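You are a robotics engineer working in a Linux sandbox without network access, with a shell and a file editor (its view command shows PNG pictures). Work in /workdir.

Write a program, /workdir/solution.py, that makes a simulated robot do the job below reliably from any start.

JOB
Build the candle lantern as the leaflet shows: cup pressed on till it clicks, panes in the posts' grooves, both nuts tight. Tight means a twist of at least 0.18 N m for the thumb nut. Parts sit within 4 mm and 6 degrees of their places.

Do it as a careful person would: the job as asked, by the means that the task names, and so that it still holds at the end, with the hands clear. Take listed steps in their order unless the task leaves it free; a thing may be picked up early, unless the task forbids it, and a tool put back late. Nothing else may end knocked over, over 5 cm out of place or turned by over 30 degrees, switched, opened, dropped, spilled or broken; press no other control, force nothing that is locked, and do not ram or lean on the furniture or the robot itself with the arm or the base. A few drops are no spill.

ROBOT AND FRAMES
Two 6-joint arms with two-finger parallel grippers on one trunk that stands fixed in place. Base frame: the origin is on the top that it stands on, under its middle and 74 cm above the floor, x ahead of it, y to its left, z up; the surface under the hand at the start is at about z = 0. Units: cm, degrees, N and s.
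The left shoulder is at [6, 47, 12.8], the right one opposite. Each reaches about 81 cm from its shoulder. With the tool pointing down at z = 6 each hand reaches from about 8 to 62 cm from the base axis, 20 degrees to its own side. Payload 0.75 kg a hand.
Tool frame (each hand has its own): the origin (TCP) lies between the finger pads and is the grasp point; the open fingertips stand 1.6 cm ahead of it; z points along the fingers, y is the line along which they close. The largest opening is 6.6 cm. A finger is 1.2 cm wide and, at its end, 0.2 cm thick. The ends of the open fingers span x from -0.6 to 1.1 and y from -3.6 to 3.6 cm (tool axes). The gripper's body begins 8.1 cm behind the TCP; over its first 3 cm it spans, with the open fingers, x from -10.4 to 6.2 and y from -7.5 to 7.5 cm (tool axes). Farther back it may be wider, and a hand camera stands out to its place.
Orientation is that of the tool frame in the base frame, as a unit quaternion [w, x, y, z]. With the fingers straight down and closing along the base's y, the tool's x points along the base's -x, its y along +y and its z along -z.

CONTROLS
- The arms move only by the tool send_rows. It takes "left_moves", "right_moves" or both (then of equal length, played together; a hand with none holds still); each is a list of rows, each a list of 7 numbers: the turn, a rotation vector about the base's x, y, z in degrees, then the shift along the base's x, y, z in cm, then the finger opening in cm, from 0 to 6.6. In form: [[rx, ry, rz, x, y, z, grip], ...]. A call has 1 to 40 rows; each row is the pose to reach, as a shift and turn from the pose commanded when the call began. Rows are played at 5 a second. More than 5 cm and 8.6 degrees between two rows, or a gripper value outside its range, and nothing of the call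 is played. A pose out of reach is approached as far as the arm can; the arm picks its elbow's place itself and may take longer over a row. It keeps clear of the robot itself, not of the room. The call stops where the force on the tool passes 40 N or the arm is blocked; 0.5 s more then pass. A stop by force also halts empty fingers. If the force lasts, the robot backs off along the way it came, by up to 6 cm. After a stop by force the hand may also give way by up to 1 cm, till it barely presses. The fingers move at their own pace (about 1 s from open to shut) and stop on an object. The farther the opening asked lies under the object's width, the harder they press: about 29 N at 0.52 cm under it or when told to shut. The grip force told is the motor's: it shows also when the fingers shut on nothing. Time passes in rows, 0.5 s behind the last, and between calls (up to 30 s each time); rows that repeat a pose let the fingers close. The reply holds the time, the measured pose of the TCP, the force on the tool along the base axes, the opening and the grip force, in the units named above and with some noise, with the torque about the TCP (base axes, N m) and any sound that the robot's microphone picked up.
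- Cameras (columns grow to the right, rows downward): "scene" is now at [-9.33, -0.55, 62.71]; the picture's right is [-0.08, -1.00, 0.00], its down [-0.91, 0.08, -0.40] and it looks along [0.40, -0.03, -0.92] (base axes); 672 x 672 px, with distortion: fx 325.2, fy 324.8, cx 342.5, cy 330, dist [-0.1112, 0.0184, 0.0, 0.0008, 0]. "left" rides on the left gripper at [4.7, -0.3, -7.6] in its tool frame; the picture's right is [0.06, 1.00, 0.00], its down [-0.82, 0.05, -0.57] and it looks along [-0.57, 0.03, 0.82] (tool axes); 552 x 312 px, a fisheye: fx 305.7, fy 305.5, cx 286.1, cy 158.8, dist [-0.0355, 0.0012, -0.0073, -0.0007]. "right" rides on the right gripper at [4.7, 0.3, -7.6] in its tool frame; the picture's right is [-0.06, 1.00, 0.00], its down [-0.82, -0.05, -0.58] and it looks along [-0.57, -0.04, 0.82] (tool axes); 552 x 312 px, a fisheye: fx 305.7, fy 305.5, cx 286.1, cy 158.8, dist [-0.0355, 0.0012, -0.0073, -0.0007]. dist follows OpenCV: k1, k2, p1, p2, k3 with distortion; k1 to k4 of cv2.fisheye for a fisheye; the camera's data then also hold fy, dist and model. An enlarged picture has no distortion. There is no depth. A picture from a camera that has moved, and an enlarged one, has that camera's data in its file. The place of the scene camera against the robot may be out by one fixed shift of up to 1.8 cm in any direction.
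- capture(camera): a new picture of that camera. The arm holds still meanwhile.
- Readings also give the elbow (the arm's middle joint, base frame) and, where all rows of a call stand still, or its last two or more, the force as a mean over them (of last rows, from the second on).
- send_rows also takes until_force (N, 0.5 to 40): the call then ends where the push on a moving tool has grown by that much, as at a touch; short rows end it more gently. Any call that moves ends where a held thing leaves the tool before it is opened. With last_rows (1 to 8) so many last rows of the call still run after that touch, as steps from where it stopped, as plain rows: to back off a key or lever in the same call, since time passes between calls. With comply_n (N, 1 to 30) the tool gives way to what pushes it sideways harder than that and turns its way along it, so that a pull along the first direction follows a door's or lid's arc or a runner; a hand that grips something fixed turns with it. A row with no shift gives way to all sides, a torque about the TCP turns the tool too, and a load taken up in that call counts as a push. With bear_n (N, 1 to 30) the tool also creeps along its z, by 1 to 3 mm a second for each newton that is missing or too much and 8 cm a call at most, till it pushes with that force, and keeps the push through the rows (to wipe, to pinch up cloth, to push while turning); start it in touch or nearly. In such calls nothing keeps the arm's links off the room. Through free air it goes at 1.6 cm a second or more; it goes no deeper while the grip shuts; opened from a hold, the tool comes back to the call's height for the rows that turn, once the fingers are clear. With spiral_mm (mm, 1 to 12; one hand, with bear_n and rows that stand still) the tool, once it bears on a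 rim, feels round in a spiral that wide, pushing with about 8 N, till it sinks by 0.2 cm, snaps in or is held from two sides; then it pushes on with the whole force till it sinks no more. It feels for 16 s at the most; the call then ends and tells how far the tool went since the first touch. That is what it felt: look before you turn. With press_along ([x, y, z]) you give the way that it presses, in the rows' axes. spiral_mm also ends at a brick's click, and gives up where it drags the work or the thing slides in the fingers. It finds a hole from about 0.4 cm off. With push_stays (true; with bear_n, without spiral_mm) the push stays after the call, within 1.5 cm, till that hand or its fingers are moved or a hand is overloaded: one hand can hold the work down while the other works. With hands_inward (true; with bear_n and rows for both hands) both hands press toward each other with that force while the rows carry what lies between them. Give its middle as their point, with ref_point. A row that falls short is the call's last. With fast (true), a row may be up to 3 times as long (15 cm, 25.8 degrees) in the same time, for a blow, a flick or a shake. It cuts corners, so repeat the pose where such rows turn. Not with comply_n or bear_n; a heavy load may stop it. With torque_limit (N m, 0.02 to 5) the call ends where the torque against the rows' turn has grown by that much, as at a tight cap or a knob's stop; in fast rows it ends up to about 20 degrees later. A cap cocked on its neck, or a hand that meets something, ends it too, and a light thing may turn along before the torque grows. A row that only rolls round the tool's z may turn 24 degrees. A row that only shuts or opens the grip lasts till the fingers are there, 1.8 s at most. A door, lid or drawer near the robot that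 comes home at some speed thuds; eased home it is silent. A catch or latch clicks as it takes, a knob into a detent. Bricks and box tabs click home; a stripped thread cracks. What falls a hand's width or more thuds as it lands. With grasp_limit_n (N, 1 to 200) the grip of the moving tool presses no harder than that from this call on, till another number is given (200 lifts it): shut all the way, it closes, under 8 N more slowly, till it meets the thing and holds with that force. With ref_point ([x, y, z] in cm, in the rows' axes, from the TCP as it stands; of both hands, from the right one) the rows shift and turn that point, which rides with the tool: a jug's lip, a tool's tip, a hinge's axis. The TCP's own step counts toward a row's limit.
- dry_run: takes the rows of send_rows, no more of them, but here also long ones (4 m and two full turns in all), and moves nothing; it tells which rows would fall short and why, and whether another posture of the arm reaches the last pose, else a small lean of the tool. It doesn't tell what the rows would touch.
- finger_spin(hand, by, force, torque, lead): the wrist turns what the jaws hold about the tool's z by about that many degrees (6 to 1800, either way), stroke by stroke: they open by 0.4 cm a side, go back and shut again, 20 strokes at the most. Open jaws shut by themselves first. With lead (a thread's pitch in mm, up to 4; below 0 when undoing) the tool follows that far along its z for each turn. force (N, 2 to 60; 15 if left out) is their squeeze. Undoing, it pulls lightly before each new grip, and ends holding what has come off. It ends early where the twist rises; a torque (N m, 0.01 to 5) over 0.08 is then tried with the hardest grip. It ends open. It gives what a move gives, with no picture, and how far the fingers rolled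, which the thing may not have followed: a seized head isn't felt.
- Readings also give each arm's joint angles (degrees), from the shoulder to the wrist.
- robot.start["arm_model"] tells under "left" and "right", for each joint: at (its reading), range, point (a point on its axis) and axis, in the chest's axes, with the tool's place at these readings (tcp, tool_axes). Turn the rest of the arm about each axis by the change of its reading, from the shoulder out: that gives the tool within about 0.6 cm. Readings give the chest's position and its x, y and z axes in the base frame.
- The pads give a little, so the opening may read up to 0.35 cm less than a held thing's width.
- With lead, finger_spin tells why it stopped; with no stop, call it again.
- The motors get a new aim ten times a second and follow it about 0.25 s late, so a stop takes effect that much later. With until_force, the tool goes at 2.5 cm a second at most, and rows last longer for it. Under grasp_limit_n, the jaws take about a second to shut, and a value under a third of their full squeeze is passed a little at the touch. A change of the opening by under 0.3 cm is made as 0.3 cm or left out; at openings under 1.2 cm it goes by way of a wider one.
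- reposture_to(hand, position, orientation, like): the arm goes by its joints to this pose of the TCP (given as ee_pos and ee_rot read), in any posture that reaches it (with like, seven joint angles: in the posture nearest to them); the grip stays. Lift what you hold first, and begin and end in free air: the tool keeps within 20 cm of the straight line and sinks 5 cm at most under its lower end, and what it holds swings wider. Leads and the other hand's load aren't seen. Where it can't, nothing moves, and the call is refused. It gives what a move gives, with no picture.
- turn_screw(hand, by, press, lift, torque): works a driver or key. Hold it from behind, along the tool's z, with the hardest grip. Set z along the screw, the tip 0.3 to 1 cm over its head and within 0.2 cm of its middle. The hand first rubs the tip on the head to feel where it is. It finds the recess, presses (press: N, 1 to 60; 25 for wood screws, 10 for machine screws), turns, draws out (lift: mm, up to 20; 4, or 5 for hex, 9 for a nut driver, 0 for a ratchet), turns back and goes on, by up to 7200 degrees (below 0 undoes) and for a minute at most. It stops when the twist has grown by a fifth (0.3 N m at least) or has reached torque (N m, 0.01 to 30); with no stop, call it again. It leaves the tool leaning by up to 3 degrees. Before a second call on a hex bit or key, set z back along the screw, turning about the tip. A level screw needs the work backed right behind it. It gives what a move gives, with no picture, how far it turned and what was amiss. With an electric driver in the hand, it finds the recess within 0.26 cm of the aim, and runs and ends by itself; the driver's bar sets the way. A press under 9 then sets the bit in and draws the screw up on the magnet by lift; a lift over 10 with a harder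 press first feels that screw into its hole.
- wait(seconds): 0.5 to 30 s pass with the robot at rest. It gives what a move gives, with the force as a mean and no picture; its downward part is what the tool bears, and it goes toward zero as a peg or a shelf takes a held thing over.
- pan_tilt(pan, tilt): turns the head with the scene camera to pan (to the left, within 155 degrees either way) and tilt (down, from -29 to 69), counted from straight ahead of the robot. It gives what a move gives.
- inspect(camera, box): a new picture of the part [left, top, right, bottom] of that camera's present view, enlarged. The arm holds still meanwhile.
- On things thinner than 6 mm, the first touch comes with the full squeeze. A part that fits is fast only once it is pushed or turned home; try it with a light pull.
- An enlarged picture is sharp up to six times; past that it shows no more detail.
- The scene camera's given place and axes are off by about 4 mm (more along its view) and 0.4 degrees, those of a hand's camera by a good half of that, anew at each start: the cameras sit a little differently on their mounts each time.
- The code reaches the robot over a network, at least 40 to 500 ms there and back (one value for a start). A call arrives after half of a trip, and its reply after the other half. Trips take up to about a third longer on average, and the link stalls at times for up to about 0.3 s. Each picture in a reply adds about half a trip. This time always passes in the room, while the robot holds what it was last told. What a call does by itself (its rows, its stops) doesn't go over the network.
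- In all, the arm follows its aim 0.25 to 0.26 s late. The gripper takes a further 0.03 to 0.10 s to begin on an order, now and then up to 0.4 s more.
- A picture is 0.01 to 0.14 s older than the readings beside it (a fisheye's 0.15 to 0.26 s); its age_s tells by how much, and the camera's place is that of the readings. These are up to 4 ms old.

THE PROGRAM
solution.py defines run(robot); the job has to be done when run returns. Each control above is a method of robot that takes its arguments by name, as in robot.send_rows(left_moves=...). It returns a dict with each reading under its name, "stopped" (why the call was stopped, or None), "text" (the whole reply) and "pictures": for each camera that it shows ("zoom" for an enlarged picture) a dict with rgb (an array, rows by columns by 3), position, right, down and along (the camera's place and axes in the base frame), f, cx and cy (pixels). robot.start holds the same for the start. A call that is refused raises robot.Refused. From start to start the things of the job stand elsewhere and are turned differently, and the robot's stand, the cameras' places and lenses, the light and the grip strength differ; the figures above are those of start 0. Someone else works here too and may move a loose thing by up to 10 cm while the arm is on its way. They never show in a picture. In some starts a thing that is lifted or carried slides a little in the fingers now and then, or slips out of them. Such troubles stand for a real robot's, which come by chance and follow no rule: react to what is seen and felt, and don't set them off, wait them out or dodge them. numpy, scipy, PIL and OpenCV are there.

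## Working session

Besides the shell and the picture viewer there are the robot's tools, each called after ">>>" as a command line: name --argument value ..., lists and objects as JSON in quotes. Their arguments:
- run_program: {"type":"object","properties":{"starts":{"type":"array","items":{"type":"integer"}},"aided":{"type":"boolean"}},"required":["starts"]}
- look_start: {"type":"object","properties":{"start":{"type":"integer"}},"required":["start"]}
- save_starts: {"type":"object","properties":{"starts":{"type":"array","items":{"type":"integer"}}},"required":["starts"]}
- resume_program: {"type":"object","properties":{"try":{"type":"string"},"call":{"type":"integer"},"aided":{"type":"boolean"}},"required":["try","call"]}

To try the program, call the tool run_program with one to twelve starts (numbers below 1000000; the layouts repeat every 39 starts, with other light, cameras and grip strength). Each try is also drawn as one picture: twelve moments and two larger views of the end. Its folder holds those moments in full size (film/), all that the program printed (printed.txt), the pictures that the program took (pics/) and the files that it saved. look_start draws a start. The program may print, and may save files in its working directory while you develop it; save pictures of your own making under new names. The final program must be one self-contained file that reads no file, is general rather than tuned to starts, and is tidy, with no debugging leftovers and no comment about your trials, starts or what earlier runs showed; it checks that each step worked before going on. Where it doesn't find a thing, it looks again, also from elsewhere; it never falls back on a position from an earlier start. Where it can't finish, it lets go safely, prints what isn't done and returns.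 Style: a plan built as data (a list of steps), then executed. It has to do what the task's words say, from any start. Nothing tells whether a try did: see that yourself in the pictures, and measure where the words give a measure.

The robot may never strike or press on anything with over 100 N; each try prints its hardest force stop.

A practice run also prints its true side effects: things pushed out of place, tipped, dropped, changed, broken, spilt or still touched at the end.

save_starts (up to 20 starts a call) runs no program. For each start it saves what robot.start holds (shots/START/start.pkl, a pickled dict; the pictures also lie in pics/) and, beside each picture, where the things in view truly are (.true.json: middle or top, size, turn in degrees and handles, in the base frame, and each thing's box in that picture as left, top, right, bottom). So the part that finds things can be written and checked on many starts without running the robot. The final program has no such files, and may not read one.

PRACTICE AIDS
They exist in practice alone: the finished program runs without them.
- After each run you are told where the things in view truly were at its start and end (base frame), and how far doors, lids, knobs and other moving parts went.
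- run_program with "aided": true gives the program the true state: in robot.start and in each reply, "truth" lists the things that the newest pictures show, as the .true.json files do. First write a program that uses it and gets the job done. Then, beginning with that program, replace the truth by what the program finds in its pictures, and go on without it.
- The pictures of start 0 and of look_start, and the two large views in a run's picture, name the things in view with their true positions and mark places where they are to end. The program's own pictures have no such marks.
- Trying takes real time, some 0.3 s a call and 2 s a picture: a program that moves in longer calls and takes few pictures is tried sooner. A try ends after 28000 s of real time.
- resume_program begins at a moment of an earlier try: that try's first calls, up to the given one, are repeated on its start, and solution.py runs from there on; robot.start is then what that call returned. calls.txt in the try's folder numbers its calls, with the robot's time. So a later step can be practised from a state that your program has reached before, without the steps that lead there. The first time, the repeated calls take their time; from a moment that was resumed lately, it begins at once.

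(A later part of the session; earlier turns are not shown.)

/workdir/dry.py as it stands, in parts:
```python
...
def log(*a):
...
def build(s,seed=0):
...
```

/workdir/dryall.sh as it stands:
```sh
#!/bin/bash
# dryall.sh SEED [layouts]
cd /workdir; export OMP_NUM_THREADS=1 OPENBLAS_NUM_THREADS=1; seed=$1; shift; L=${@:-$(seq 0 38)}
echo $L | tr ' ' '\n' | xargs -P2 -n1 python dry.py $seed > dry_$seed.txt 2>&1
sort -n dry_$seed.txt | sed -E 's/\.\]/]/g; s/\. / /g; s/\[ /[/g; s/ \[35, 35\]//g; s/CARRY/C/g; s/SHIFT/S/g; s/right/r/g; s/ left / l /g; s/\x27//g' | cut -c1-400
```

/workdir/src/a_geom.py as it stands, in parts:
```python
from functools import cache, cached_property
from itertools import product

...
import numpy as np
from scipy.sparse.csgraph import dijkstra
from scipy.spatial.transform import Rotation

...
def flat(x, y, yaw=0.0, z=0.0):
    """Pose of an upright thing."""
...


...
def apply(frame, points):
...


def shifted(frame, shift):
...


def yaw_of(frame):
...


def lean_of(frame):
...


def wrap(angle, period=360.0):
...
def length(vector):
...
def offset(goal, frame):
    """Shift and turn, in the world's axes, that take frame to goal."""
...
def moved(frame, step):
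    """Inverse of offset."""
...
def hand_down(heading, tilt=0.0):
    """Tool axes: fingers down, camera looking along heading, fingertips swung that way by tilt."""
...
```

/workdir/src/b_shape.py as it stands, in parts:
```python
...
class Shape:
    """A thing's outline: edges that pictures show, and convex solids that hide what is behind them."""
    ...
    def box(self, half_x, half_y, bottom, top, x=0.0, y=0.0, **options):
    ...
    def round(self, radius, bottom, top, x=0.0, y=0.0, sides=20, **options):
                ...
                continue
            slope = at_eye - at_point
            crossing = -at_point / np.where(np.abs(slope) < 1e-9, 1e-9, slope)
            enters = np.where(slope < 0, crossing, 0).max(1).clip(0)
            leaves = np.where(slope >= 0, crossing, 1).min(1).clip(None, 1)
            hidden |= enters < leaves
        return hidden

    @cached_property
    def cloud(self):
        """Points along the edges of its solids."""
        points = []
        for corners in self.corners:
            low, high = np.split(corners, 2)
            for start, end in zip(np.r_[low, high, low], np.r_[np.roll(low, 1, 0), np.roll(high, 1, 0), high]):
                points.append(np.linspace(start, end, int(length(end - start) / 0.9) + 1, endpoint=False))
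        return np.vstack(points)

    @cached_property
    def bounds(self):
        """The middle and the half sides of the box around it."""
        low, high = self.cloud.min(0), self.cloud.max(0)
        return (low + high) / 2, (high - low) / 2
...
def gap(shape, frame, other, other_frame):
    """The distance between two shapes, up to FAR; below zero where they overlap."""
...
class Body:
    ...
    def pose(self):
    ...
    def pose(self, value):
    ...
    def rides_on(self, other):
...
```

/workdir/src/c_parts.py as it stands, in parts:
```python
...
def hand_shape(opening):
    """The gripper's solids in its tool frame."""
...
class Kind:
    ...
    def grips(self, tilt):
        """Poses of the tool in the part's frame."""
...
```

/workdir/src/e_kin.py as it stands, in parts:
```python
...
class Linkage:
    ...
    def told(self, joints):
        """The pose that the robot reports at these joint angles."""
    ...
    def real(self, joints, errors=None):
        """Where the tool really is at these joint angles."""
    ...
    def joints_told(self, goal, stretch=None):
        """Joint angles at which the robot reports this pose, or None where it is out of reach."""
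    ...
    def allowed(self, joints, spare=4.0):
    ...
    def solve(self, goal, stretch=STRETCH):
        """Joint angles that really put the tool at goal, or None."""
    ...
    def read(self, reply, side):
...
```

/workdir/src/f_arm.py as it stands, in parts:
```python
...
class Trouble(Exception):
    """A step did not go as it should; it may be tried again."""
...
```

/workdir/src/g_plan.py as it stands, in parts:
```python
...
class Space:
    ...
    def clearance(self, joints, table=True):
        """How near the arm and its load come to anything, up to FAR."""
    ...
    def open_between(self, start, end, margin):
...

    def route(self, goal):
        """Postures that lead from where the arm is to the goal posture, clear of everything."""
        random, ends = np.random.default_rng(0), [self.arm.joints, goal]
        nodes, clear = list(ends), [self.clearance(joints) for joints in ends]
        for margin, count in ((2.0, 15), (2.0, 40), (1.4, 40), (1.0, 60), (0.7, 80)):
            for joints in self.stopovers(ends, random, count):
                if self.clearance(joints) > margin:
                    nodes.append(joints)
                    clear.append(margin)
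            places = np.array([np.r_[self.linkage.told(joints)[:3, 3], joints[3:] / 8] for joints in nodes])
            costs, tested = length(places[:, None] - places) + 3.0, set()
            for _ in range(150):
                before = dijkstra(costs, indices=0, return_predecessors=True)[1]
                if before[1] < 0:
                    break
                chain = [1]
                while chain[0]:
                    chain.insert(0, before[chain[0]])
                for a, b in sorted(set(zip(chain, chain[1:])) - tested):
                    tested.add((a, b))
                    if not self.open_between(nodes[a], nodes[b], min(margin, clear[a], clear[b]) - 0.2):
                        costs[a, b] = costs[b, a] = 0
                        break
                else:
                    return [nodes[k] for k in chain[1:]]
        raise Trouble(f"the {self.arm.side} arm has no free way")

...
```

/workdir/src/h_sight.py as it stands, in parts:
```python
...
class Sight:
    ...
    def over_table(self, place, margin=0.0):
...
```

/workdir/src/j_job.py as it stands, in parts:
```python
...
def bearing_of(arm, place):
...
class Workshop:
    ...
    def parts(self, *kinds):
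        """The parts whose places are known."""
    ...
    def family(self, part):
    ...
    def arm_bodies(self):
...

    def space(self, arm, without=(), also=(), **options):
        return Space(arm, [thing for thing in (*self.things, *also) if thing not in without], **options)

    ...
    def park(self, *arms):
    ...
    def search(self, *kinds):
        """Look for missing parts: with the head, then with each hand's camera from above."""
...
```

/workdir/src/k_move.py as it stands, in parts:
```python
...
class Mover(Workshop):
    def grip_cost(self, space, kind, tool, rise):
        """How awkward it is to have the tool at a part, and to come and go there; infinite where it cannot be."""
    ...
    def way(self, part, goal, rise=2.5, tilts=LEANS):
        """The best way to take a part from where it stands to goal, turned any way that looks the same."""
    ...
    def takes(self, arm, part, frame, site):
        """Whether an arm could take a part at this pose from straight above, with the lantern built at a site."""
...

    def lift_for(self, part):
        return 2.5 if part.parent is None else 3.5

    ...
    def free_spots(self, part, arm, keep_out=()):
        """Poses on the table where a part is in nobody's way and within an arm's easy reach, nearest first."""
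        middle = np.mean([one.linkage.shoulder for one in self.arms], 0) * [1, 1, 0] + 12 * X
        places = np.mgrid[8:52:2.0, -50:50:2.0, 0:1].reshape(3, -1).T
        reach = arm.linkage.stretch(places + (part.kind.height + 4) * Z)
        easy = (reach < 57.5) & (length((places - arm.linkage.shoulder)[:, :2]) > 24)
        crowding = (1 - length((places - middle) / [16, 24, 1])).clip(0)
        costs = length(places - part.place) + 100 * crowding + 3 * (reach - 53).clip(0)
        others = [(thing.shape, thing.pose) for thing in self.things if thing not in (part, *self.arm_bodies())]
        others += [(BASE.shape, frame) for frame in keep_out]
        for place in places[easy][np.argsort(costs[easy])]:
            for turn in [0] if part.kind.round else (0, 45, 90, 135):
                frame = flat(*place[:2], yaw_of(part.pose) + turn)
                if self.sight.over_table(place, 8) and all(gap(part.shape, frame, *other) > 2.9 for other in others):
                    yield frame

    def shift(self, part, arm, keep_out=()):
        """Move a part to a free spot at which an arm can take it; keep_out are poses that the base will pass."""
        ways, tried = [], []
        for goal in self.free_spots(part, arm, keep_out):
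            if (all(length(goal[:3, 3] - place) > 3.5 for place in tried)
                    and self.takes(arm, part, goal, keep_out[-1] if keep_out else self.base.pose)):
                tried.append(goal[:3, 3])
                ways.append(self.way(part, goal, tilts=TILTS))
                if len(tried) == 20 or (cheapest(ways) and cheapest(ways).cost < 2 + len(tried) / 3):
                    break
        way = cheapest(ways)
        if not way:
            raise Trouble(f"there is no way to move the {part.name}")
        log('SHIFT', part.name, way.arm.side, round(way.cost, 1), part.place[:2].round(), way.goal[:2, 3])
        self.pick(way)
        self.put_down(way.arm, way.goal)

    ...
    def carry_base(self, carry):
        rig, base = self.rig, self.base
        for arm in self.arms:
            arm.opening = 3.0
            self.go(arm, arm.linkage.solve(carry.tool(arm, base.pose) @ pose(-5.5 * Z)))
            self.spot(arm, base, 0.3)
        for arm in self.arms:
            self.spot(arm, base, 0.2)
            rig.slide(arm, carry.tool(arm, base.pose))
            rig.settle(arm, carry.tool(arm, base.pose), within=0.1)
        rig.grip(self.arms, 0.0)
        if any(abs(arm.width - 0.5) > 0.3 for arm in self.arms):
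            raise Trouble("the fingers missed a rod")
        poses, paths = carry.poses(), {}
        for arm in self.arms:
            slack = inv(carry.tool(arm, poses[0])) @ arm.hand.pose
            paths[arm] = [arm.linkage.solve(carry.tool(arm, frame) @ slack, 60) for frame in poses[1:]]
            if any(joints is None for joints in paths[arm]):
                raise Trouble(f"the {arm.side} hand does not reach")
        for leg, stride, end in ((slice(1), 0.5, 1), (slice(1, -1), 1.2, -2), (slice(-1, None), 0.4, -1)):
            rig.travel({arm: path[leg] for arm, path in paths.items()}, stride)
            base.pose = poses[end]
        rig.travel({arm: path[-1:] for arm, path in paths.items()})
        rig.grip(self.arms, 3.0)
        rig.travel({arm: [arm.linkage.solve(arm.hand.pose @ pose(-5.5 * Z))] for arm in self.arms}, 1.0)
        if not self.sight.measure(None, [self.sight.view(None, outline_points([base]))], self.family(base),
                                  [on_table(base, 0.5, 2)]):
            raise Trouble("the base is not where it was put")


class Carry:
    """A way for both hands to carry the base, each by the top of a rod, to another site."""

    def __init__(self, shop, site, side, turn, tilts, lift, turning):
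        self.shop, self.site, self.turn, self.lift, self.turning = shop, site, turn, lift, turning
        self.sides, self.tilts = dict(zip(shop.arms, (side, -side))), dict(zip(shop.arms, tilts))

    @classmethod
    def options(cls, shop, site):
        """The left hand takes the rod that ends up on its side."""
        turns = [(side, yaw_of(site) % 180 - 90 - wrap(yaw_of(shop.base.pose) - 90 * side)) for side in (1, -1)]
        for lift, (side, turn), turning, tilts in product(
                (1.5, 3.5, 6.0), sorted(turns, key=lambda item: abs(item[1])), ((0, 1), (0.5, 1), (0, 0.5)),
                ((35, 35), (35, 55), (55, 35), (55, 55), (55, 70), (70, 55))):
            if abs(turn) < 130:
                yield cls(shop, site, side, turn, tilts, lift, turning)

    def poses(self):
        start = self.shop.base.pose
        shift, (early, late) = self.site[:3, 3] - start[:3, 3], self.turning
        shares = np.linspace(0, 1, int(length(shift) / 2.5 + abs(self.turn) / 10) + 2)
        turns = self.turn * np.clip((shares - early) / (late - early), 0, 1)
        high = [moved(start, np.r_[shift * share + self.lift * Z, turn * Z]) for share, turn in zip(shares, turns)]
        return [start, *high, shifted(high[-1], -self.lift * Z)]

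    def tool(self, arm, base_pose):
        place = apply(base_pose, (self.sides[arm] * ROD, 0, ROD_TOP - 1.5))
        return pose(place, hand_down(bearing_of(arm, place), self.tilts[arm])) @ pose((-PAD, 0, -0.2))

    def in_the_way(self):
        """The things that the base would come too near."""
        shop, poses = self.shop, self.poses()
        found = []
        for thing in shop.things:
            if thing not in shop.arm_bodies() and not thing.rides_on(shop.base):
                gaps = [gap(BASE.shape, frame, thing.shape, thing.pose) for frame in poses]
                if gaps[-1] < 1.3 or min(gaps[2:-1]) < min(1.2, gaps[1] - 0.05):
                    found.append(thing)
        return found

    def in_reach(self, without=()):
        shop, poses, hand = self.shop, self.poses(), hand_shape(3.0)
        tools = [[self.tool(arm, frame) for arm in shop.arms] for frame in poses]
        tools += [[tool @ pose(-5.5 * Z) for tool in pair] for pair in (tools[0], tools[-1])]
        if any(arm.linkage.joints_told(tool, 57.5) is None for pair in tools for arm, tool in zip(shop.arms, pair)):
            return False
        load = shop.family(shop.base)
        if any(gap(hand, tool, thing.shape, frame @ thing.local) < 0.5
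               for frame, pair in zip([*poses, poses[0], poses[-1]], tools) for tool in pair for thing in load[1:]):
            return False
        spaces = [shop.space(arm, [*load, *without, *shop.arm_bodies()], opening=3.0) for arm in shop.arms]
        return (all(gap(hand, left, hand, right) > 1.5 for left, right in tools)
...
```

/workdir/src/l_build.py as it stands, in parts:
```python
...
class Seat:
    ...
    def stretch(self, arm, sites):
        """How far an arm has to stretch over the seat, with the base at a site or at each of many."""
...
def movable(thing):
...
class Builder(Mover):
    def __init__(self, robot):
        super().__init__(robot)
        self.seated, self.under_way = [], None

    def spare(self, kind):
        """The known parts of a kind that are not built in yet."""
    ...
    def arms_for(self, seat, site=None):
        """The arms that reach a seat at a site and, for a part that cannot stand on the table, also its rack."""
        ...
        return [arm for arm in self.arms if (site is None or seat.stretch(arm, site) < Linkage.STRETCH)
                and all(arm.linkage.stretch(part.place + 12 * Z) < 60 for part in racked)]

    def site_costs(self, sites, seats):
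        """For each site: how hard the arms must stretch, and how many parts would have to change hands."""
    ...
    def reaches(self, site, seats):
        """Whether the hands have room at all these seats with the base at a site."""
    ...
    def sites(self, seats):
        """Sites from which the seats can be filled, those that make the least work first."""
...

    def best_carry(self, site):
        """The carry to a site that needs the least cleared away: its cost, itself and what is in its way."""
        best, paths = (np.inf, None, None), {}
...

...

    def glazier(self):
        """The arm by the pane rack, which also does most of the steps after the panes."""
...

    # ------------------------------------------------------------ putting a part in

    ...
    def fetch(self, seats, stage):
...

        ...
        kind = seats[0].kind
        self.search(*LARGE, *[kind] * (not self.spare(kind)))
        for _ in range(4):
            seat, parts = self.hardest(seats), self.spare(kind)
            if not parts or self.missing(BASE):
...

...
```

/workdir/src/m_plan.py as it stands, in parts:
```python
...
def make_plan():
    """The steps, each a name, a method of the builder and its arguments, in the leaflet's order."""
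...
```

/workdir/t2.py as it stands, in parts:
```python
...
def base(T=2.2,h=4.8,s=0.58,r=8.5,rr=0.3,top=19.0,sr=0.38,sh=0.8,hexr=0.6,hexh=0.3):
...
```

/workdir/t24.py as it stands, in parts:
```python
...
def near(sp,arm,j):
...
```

```bash
cd /workdir && python - <<'EOF'
p='/workdir/src/g_plan.py'; s=open(p).read()
i=s.index("    def route(self, goal):")
s=s[:i]+'''    def column(self, joints):
        """A posture and those straight above it, as far up as the arm can go without coming nearer to things."""
        nodes, tool, least = [joints], self.linkage.real(joints), min(self.clearance(joints), 1.0) - 0.15
        for rise in (1.5, 3, 5, 7.5, 10, 13, 16, 20):
            above = self.linkage.solve(shifted(tool, rise * Z))
            if (tool[2, 3] + rise > 38 or self.clearance(above) < least or abs(above[5] - joints[5]) > 45
                    or not self.open_between(nodes[-1], above, least)):
                break
            nodes.append(above)
        return nodes

    def span(self, path):
        places = [np.r_[self.linkage.told(joints)[:3, 3], joints[3:] / 8] for joints in path]
        return length(np.diff(places, axis=0)).sum()

    def stopover(self, start, target, random):
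        """A posture near start, rather toward target, with the fingers pointing much the same way; or None."""
        joints = start + (target - start) * random.choice([0, random.random()])
        step = random.normal((0, -4, 0, 0, 0, 0), (10, 10, 14, 0, 7, 20)) * random.choice([0.4, 1.0])
        joints = joints + step - step[1:3].sum() * np.eye(6)[4]
        tools = [self.linkage.told(posture) for posture in (joints, start, target)]
        places, leans = np.abs([tool[:3, 3] for tool in tools]), [180 - lean_of(tool) for tool in tools]
        if (self.linkage.allowed(joints) and self.linkage.joints_told(tools[0], self.linkage.STRETCH) is not None
                and np.all(places[0] < np.max([*places[1:], (50, 48, 38)], 0)) and leans[0] < max(20, *leans[1:])):
            return joints
        return None

    def route(self, goal):
        """Postures that lead from where the arm is to the goal posture, as clear of everything as may be."""
        random, ends = np.random.default_rng(0), (self.arm.joints, goal)
        columns = [self.column(joints) for joints in ends]
        for margin, tries in ((2.3, 120), (1.7, 250), (1.1, 500), (0.5, 700)):
            trees = [[column[:k + 1] for k, joints in enumerate(column) if self.clearance(joints) > margin]
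                     for column in columns]
            pairs = sorted(product(*trees), key=lambda pair: self.span(pair[0] + pair[1][::-1]))
            for attempt in range(tries if pairs else 0):
                for there, back in pairs:
                    if self.open_between(there[-1], back[-1], margin):
                        return self.straighten(there + back[::-1], margin)
                side, pairs = attempt % 2, []
                branch = trees[side][random.integers(len(trees[side]))]
                joints = self.stopover(branch[-1], ends[1 - side], random)
                if self.clearance(joints) > margin and self.open_between(branch[-1], joints, margin):
                    trees[side].append(branch + [joints])
                    nearest = sorted(trees[1 - side], key=lambda other: length((other[-1] - joints)[:3]))[:3]
                    pairs = [(trees[side][-1], other)[::1 - 2 * side] for other in nearest]
        raise Trouble(f"the {self.arm.side} arm has no free way")

    def straighten(self, path, margin):
        """Leave out the postures that a path can do without, and its start."""
        roomy, kept = [self.clearance(joints) > margin for joints in path], [0]
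        while kept[-1] < len(path) - 1:
            at = kept[-1]
            kept.append(next(k for k in range(len(path) - 1, at, -1) if k == at + 1 or (
                roomy[at] and roomy[k] and self.open_between(path[at], path[k], margin))))
        return [path[k] for k in kept[1:]]
'''
open(p,'w').write(s)
p='/workdir/src/a_geom.py'; s=open(p).read()
s=s.replace("from scipy.sparse.csgraph import dijkstra\n","")
open(p,'w').write(s)
p='/workdir/src/b_shape.py'; s=open(p).read()
s=s.replace('''    @cached_property
    def planes(self):''','''    @cached_property
    def block_around(self):
        (x, y, z), half = self.bounds
        return Shape().box(half[0], half[1], z - half[2], z + half[2], x, y, weights=(0, 0, 0))

    @cached_property
    def planes(self):''')
open(p,'w').write(s)
p='/workdir/src/k_move.py'; s=open(p).read()
old=s[s.index("        middle = np.mean([one.linkage.shoulder"):s.index("    def shift(self")]
new='''        middle = 0.44 * self.other(self.glazier()).pedestal.place + 0.56 * self.glazier().pedestal.place + 10 * X
        places = np.mgrid[8:52:2.0, -50:50:2.0, 0:1].reshape(3, -1).T
        reach = arm.linkage.stretch(places + (part.kind.height + 4) * Z)
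        easy = (reach < 57.5) & (length((places - arm.linkage.shoulder)[:, :2]) > 24)
        crowding = (17 + part.shape.bounds[1][0] / 1.5 - length(places - middle)).clip(0)
        costs = length(places - part.place) + 8 * crowding + 3 * (reach - 53).clip(0)
        others = [(thing.shape.block_around if isinstance(thing, Part) else thing.shape, thing.pose)
                  for thing in self.things if thing not in (part, *self.arm_bodies())]
        others += [(BASE.shape.block_around, frame) for frame in keep_out]
        for place in places[easy][np.argsort(costs[easy])]:
            for turn in [0] if part.kind.round else (0, 45, 90, 135):
                frame = flat(*place[:2], yaw_of(part.pose) + turn)
                if self.sight.over_table(place, 8) and all(gap(part.shape.block_around, frame, *other) > 2.9
                                                           for other in others):
                    yield frame

'''
s=s.replace(old,new)
open(p,'w').write(s)
p='/workdir/src/l_build.py'; s=open(p).read()
old=s[s.index("    def glazier(self):"):s.index("    # ------------------------------------------------------------ putting a part in")]
s=s.replace(old,"")
open(p,'w').write(s)
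p='/workdir/src/j_job.py'; s=open(p).read()
s=s.replace("    def space(self, arm, without",old+"    def space(self, arm, without")
open(p,'w').write(s)
EOF
./dryall.sh 1 16 26 33 37 17 18 23 4 20 15 0 12
```

```text
0 ok 22s lrllllrrrrlrrrr max (3.5, pane) | C 1.8 [16 -7] 45.0 40 1.5 [nut] | S nut r 0.8 [12 -4] [16 -24] | span 70 | span 70
4 FAIL slide pane 1 in: there is no way to move the strap 15s llllll max (2.9, cup) | C 2.1 [16 -6] 45.0 -45 3.5 [strap]
12 ok 98s llllllrrrrrrrrr max (3.9, pane) | C 0.3 [34 13] 165.0 73 1.5 [35, 55] [] | C 7.4 [25 -14] 45.0 60 3.5 [35, 55] [hood, nut] | S hood r 1.2 [27 -2] [28 -36] | S nut r 0.8 [16 -25] [8 -22] | S frame l 1.0 [33 35] [14 8] | span 60 | span 60
15 ok 26s lrllllrrrrlrrrr max (3.5, pane) | C 2.3 [22 4] 15.0 -85 1.5 [strap, nut] | S strap r 0.8 [18 2] [34 -40] | S nut r 1.8 [30 -8] [30 -16] | C 1.6 [16 -6] 45.0 30 1.5 [nut] | S nut r 2.1 [30 -16] [28 -20]
16 ok 23s lrllllrrrrlrrrr max (3.4, pane) | C 1.3 [20.5 4 ] 15.0 17 1.5 [hood] | S hood r 0.9 [26 -8] [32 -18] | C 0.8 [19 -6] 30.0 15 1.5 [] | span 70 | span 70
17 ok 24s lrllllrrrrlrrrr max (3.5, pane) | C 1.3 [17.5 5 ] 15.0 -88 1.5 [nut] | S nut r 0.9 [24 -3] [18 -24] | C 1.5 [16 -6] 45.0 30 6.0 []
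18 ok 44s rlllllrrrrlrrrr max (3.5, pane) | C 3.6 [29.5 8 ] 30.0 43 1.5 [35, 55] [candle, nut] | S candle l 0.8 [21 1] [12 12] | S nut r 0.8 [15 2] [34 -6] | C 0.8 [16 -7] 45.0 15 1.5 [] | span 70 | span 70
20 FAIL press the cup on: the base cannot be brought within reach 2s  max 0 | 
23 ok 32s llllllrrrrlrrrr max (3.8, pane) | C 1.6 [34 16] 15.0 -7 1.5 [] | S candle r 1.4 [28 -34] [16 12] | C 2.7 [16 -6] 45.0 30 1.5 [strap, nut] | S strap r 1.1 [28 -4] [26 -32] | S nut r 0.8 [13 -4] [8 -22] | span 70 | span 70
26 ok 27s llllllrrrrlrrrr max (3.8, pane) | C 1.3 [38.5 17 ] 120.0 26 1.5 [35, 55] [nut] | S nut l 1.8 [30 12] [34 -8] | C 0.8 [16 -6] 45.0 -75 1.5 [35, 55] [] | S nut l 1.7 [53 6] [36 -6] | span 70 | span 70
33 ok 53s llllllrrrrrrrrr max (3.5, pane) | C 1.5 [32.5 12 ] 165.0 2 1.5 [35, 55] [] | S candle r 1.4 [8 -21] [8 10] | C 7.2 [25 -17] 90.0 105 3.5 [35, 55] [hood, nut, nut] | S hood r 0.8 [13 -12] [8 -22] | S nut r 0.9 [15 -5] [28 -34] | S nut r 1.0 [21 -2] [34 -38] | S frame l 1.1 [17 31] [14 8] | span 70 | span 70
37 ok 100s llllllrrrrrrrrr max (3.8, pane) | C 0.3 [32.5 12 ] 165.0 -3 1.5 [35, 55] [] | C 8.0 [20.5 -15 ] 30.0 45 6.0 [35, 55] [hood, nut] | S hood r 0.8 [14 -25] [30 -46] | S nut r 0.9 [17 -11] [28 -34] | S frame l 0.8 [25 33] [14 8] | span 60 | span 60
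```

```bash
cd /workdir && cat > t26.py <<'EOF'
from dry import *
s=int(sys.argv[1]); b=build(s,int(sys.argv[2]))
for p in b.parts():
    if p.parent is None: print(p.name,p.place[:2],round(yaw_of(p.pose)),end='; ')
print()
def why(self,without=()):
    shop, poses, hand = self.shop, self.poses(), hand_shape(3.0)
    tools = [[self.tool(arm, frame) for arm in shop.arms] for frame in poses]
    tools += [[tool @ pose(-5.5 * Z) for tool in pair] for pair in (tools[0], tools[-1])]
    for k,pair in enumerate(tools):
        for arm,tool in zip(shop.arms,pair):
            if arm.linkage.joints_told(tool,57.5) is None: return 'reach %s %s'%(arm.side,'start' if k<2 else 'way')
    load = shop.family(shop.base)
    if any(gap(hand, tool, thing.shape, frame @ thing.local) < 0.5 for frame, pair in zip([*poses, poses[0], poses[-1]], tools) for tool in pair for thing in load[1:]): return 'load'
    for k,(l,r) in enumerate(tools):
        if gap(hand,l,hand,r)<=1.5: return 'hands %s'%('start' if k<2 else 'way')
    spaces = [shop.space(arm, [*load, *without, *shop.arm_bodies()], opening=3.0) for arm in shop.arms]
    for k,pair in enumerate(tools):
        for sp,tool in zip(spaces,pair):
            j=sp.linkage.solve(tool)
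            if sp.clearance(j)<=1: return '%s %s %s'%('nosolve' if j is None else 'clear',sp.arm.side,'start' if k<2 else 'way')
    return 'ok'
from collections import Counter
_pb=Builder.place_base
def pb(self,seats):
    print('PLACE',seats[0].name,self.base.place,yaw_of(self.base.pose))
    for count,site in enumerate(self.sites(seats)):
        if count>int(sys.argv[3]): break
        if not self.reaches(site,seats): print(site[:2,3],round(yaw_of(site)),'no reach'); continue
        C=Counter()
        for c in Carry.options(self,site):
            blk=[t.name for t in c.in_the_way() if not movable(t)]
            C[('blk',*blk) if blk else why(c,c.in_the_way())]+=1
        print(site[:2,3],round(yaw_of(site)),round(self.site_costs(site[None],seats)[0],1),dict(C))
    if len(sys.argv)<5 or seats[0].kind is GLASS: raise SystemExit
    _pb(self,seats)
Builder.place_base=pb
for name,action,*args in make_plan()[2:]:
    action(b,*args) if name!="find the hidden parts" else None
EOF
export OMP_NUM_THREADS=1; python t26.py 20 1 6 & python t26.py 33 1 7 x > /tmp/o33; wait; tail -9 /tmp/o33; python t24.py 4 1 2>&1 | cut -c1-300 | head -3; python - <<'EOF'
import json
L=json.load(open('/workdir/layouts.json'))
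for s in ('4',):
    print([(t['name'][:8],t['centre'][:2],t['yaw']) for t in L[s]])
EOF
```

```text
frame [25.7 28.8] -168; base [45.3 -5.6] -104; post rack [47.5 17. ] 0; pane rack [ 45.5  -36.95] 0; hood [ 22.6 -24. ] -149; strap [ 42.4 -57.4] -1; cup [30.6 14.3] -85; candle [ 23.9 -13.7] -109; nut [ 44.8 -23.2] -86; nut [ 33.7 -49.5] 65; 
PLACE cup [45.3 -5.6  0. ] -104.0
PLACE pane 1 [32.5 12.   0. ] 165.00000000000003
[19. -7.] 30 0.4 {'hands start': 15, 'nosolve right way': 9, 'load': 18, 'reach right start': 12}
[16. -6.] 45 0.2 {'hands start': 11, 'nosolve right way': 15, 'load': 23, ('blk', 'mast'): 12, 'reach right start': 28, 'nosolve left start': 18, 'hands way': 1}
[17.5 -7. ] 165 0.6 {'reach right start': 18, 'nosolve right way': 9, 'nosolve left start': 18, 'load': 9}
[ 20.5 -18. ] 165 3.0 {('blk', 'pane rack'): 36, 'reach right start': 6, 'reach left way': 3, 'nosolve left start': 6, 'load': 3}
[ 20.5 -15. ] 15 3.0 {('blk', 'pane rack'): 36, 'reach right start': 6, 'reach left way': 3, 'hands start': 3, 'load': 6}
[ 20.5 -18. ] 15 3.0 {('blk', 'pane rack'): 36, 'reach right start': 6, 'reach left way': 3, 'hands start': 3, 'load': 6}
[ 20.5 -21. ] 165 3.0 {('blk', 'pane rack'): 36, 'reach right start': 6, 'reach left way': 3, 'nosolve left start': 6, 'load': 3}
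[ 17.5 -17. ] 165 3.0 {'reach right start': 18, 'nosolve right way': 9, 'nosolve left start': 18, 'load': 9}
slide pane 1 in there is no way to move the strap
['WAY cup left 2.9', 'WAY candle left 0.8', 'WAY post 1 left 2.1', 'WAY post 4 left 1.2', 'WAY post 2 left 1.0', 'WAY post 3 left 1.2', "CARRY 2.1 [16. -6.] 45.0 -45 3.5 [35, 35] ['strap']"]
left [ 45.5  -24.45   0.5 ] [inf inf] [inf inf]
[('lantern ', [38.7, 10.0], -90.0), ('beeswax ', [15.6, 2.0], 65.0), ('corner p', [47.5, 45.4], -90.0), ('glass pa', [45.5, -9.4], 0.0), ('corner p', [47.5, 39.8], 0.0), ('glass pa', [45.5, -14.4], 0.0), ('corner p', [47.5, 34.2], -90.0), ('glass pa', [45.5, -19.6], 0.0), ('corner p', [47.5, 28.6], 180.0), ('glass pa', [45.5, -24.4], 0.0), ('top fram', [24.0, 32.5], -82.0), ('copper h', [15.5, -34.1], -116.0), ('strap ha', [36.9, -2.7], 0.0), ('candle c', [32.5, -9.2], -95.0), ('thumb nu', [28.1, 17.6], -47.0), ('thumb nu', [26.1, -17.5], 49.0)]
```

```bash
cd /workdir && python - <<'EOF'
p='/workdir/src/k_move.py'; s=open(p).read()
i=s.index("class Carry:")
s=s[:i]+'''class Carry:
    """A way for both hands to carry the base, each by the top of a rod, to another site."""

    HOLDS = sorted(product((0, -25, 25), (35, 22, 52, 68)), key=lambda hold: abs(hold[0]) / 2 + abs(hold[1] - 35))

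    def __init__(self, shop, site, side, turn, lift, turning):
        self.shop, self.site, self.turn, self.lift = shop, site, turn, lift
        self.sides, self.holds = dict(zip(shop.arms, (side, -side))), {}
        start, (early, late) = shop.base.pose, turning
        shift = site[:3, 3] - start[:3, 3]
        shares = np.linspace(0, 1, int(length(shift) / 2.5 + abs(turn) / 10) + 2)
        high = [moved(start, np.r_[shift * share + lift * Z, turn * np.clip((share - early) / (late - early), 0, 1) * Z])
                for share in shares]
        self.poses = [start, *high, shifted(high[-1], -lift * Z)]

    @classmethod
    def options(cls, shop, site):
        """The left hand takes the rod that ends up on its side."""
        turns = [(side, yaw_of(site) % 180 - 90 - wrap(yaw_of(shop.base.pose) - 90 * side)) for side in (1, -1)]
        for lift, (side, turn), turning in product((1.5, 3.5, 6.0), sorted(turns, key=lambda item: abs(item[1])),
                                                   ((0, 1), (0.5, 1), (0, 0.5))):
            if abs(turn) < 130:
                yield cls(shop, site, side, turn, lift, turning)

    def tool(self, arm, base_pose, hold=None):
        """The tool at its rod; a hold is the fingers' heading against the arm's own, and their tilt."""
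        place, (heading, tilt) = apply(base_pose, (self.sides[arm] * ROD, 0, ROD_TOP - 1.5)), hold or self.holds[arm]
        return pose(place, hand_down(bearing_of(arm, place) + heading, tilt)) @ pose((-PAD, 0, -0.2))

    def in_the_way(self):
        """The things that the base would come too near."""
        shop, found = self.shop, []
        for thing in shop.things:
            if thing not in shop.arm_bodies() and not thing.rides_on(shop.base):
                gaps = [gap(BASE.shape, frame, thing.shape, thing.pose) for frame in self.poses]
                if gaps[-1] < 1.3 or min(gaps[2:-1]) < min(1.2, gaps[1] - 0.05):
                    found.append(thing)
        return found

    def tracks(self, arm, without):
        """The holds that an arm can keep all the way, each with the poses of its tool."""
        shop, load, ends = self.shop, self.shop.family(self.shop.base), [self.poses[0], self.poses[-1]]
        space = shop.space(arm, [*load, *without, *shop.arm_bodies()], opening=3.0)
        for hold in self.HOLDS:
            tools = ([self.tool(arm, frame, hold) @ pose(-5.5 * Z) for frame in ends]
                     + [self.tool(arm, frame, hold) for frame in self.poses])
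            if (all(arm.linkage.allowed(arm.linkage.joints_told(tool, 57.5), 8) for tool in tools)
                    and all(gap(space.hand, tool, part.shape, frame @ part.local) > 0.5
                            for frame, tool in zip(ends + self.poses, tools) for part in load[1:])
                    and all(space.clearance(arm.linkage.solve(tool)) > 1.0 for tool in tools)):
                yield hold, tools

    def find_holds(self, without):
        """Choose holds with which the hands keep clear of each other; gives whether there are any."""
        hand, (left, right) = hand_shape(3.0), self.shop.arms
        for (one, tools), (other, others) in product(*[islice(self.tracks(arm, without), 5) for arm in (left, right)]):
            if all(gap(hand, a, hand, b) > 1.5 for a, b in zip(tools, others)):
                self.holds = {left: one, right: other}
                return True
        return False
'''
s=s.replace("poses, paths = carry.poses(), {}","poses, paths = carry.poses, {}")
s=s.replace('''    def lift_for(self, part):
        return 2.5 if''','''    def gets_at(self, part):
        """Whether some hand can take a part where it stands."""
        spaces = [self.space(arm, [part, *self.arm_bodies()], opening=part.kind.opening) for arm in self.arms]
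        return any(self.grip_cost(space, part.kind, part.pose @ grip, 2.5) < np.inf
                   for tilt in TILTS for space in spaces for grip in part.kind.grips(tilt))

    def lift_for(self, part):
        return 2.5 if''')
open(p,'w').write(s)
p='/workdir/src/a_geom.py'; s=open(p).read()
s=s.replace("from itertools import product","from itertools import islice, product")
open(p,'w').write(s)
p='/workdir/src/l_build.py'; s=open(p).read()
s=s.replace("part.place + 12 * Z) < 60 for","part.place + 12 * Z) < 62 for")
old=s[s.index("    def best_carry(self, site):"):s.index("    # ------------------------------------------------------------ putting a part in")]
new='''    def best_carry(self, site, loose):
        """The carry to a site that needs the fewest of the loose parts cleared away: its cost, itself and those."""
        best = np.inf, None, None
        hemmed = [part for part in loose if length(part.place - site[:3, 3]) < 26
                  and not any(self.takes(arm, part, part.pose, site) for arm in self.arms)
                  and any(self.takes(arm, part, part.pose, flat(99, 0)) for arm in self.arms)]
        for carry in Carry.options(self, site):
            blocking = list(dict.fromkeys(carry.in_the_way() + hemmed))
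            cost = len(blocking) + carry.lift / 5
            if cost < best[0] and set(blocking) <= set(loose) and carry.find_holds(blocking):
                best = cost, carry, blocking
        return best

    def choose_carry(self, sites, seats):
        """Of the first few sites that the base can be carried to, the best: cost, carry and what is in its way."""
        carries, loose = [], [part for part in self.parts() if movable(part) and self.gets_at(part)]
        for count, site in enumerate(sites):
            cost, carry, blocking = self.best_carry(site, loose) if self.reaches(site, seats) else (np.inf, None, None)
            if carry:
                carries.append((cost + self.site_costs(site[None], seats)[0] + count / 20, carry, blocking))
            if len(carries) == 4 or count == 24:
                break
        return min(carries, key=lambda item: item[0], default=(np.inf, None, None))

    def place_base(self, seats):
        """Bring the base to where the hands can fill these seats from straight above, or to a stop on the way."""
        cost, carry, blocking = self.choose_carry(self.sites(seats), seats)
        stops = sorted((flat(*stop) for stop in product((20, 24, 28, 32), (-4, 1, 6, 11), (60, 90, 120))),
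                       key=lambda stop: length(offset(stop, flat(25, 3, 80)) * [1, 1, 0, 0, 0, 0.2]))
        if cost > 5 and not self.stopped_over:
            self.stopped_over = True
            cost, carry, blocking = min((cost, carry, blocking), self.choose_carry(stops, []), key=lambda item: item[0])
        if not carry:
            raise Trouble("the base cannot be brought within reach")
        log('CARRY', round(cost, 1), carry.site[:2, 3], yaw_of(carry.site).round(), round(carry.turn), carry.lift, list(carry.holds.values()), [b.name for b in blocking])
        for part in sorted(blocking, key=lambda part: -part.kind.height):
            wanted = [arm for seat in seats if seat.kind is part.kind for arm in self.arms_for(seat, carry.site)]
            nearest = min(wanted or [self.glazier()], key=lambda arm: length(part.place - arm.linkage.shoulder))
            self.shift(part, nearest, carry.poses)
        self.park()
        self.carry_base(carry)

'''
s=s.replace(old,new)
s=s.replace("self.seated, self.under_way = [], None","self.seated, self.under_way, self.stopped_over = [], None, False")
s=s.replace("""        self.search(*LARGE, *[kind] * (not self.spare(kind)))
        for _ in range(4):""","""        self.search(*LARGE, *[kind] * (not self.spare(kind)))
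        self.stopped_over = False
        for _ in range(5):""")
open(p,'w').write(s)
EOF
sed -i 's/s\/ \\\[35, 35\\\]\/\/g/s\/ \\[\\(0, 35\\), \\(0, 35\\)\\]\/\/g; s\/ \\| span 70\/\/g/' dryall.sh; ./dryall.sh 1 4 20 12 33 37 34 26 18 0 2
```

```text
0 ok 21s lrllllrrrrlrrrr max (3.5, pane) | C 1.8 [16 -7] 45.0 40 1.5 [nut] | S nut r 0.8 [12 -4] [16 -24]
2 ok 26s rlllllrrrrlrrrr max (3.5, pane) | S candle r 2.7 [47 -21] [12 12] | C 1.8 [16 -6] 45.0 46 1.5 [hood] | S hood r 1.2 [28 -15] [26 -20]
4 FAIL slide pane 1 in: the base cannot be brought within reach 26s llllll max (2.9, cup) | 
12 ok 24s llllllrrrrlrrrr max (3.8, pane) | C 0.3 [34 13] 165.0 73 1.5 [(0, 35), (0, 52)] [] | C 1.7 [16 -6] 45.0 60 1.5 [(0, 35), (0, 52)] [hood] | S hood r 1.5 [27 -2] [32 -16]
18 ok 38s llllllrrrrlrrrr max (3.4, pane) | C 2.9 [32.5 10 ] 30.0 43 3.5 [(-25, 52), (0, 35)] [candle] | S candle l 0.8 [21 1] [14 12] | S cup r 4.3 [50 -10] [10 20] | C 1.8 [19 -7] 30.0 0 1.5 [nut] | S nut r 0.8 [15 2] [36 -10]
20 ok 24s lrllllrrrrlrrrr max (3.4, pane) | C 1.3 [19 5] 135.0 59 6.0 [] | C 0.8 [19 -7] 30.0 -105 1.5 []
26 ok 26s llllllrrrrlrrrr max (3.8, pane) | C 1.3 [38.5 17 ] 120.0 26 1.5 [(0, 35), (0, 52)] [nut] | S nut l 1.8 [30 12] [34 -8] | C 0.8 [16 -6] 45.0 -75 1.5 [(0, 35), (0, 52)] [] | S nut l 1.7 [53 6] [36 -6]
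33 ok 31s llllllrrrrlrrrr max (3.5, pane) | C 1.5 [32.5 12 ] 165.0 2 1.5 [(0, 35), (0, 52)] [] | S candle r 1.4 [8 -21] [8 10] | C 3.6 [16 -6] 45.0 60 1.5 [(0, 35), (0, 52)] [hood, nut, nut] | S hood r 0.8 [13 -12] [26 -22] | S nut r 0.8 [15 -5] [8 -22] | S nut r 1.0 [21 -2] [38 -6]
34 ok 28s llllllrrrrlrrrr max (3.8, pane) | C 0.3 [34 13] 165.0 36 1.5 [(0, 35), (0, 52)] [] | C 1.7 [16 -6] 45.0 60 1.5 [(0, 35), (0, 52)] [hood] | S hood r 1.2 [28 -4] [32 -22]
37 ok 23s llllllrrrrlrrrr max (3.4, pane) | C 0.3 [32.5 12 ] 165.0 -3 1.5 [(0, 35), (0, 52)] [] | C 1.8 [17.5 -6 ] 165.0 0 1.5 [(0, 35), (-25, 52)] [nut] | S nut r 0.8 [17 -11] [24 -22]
```

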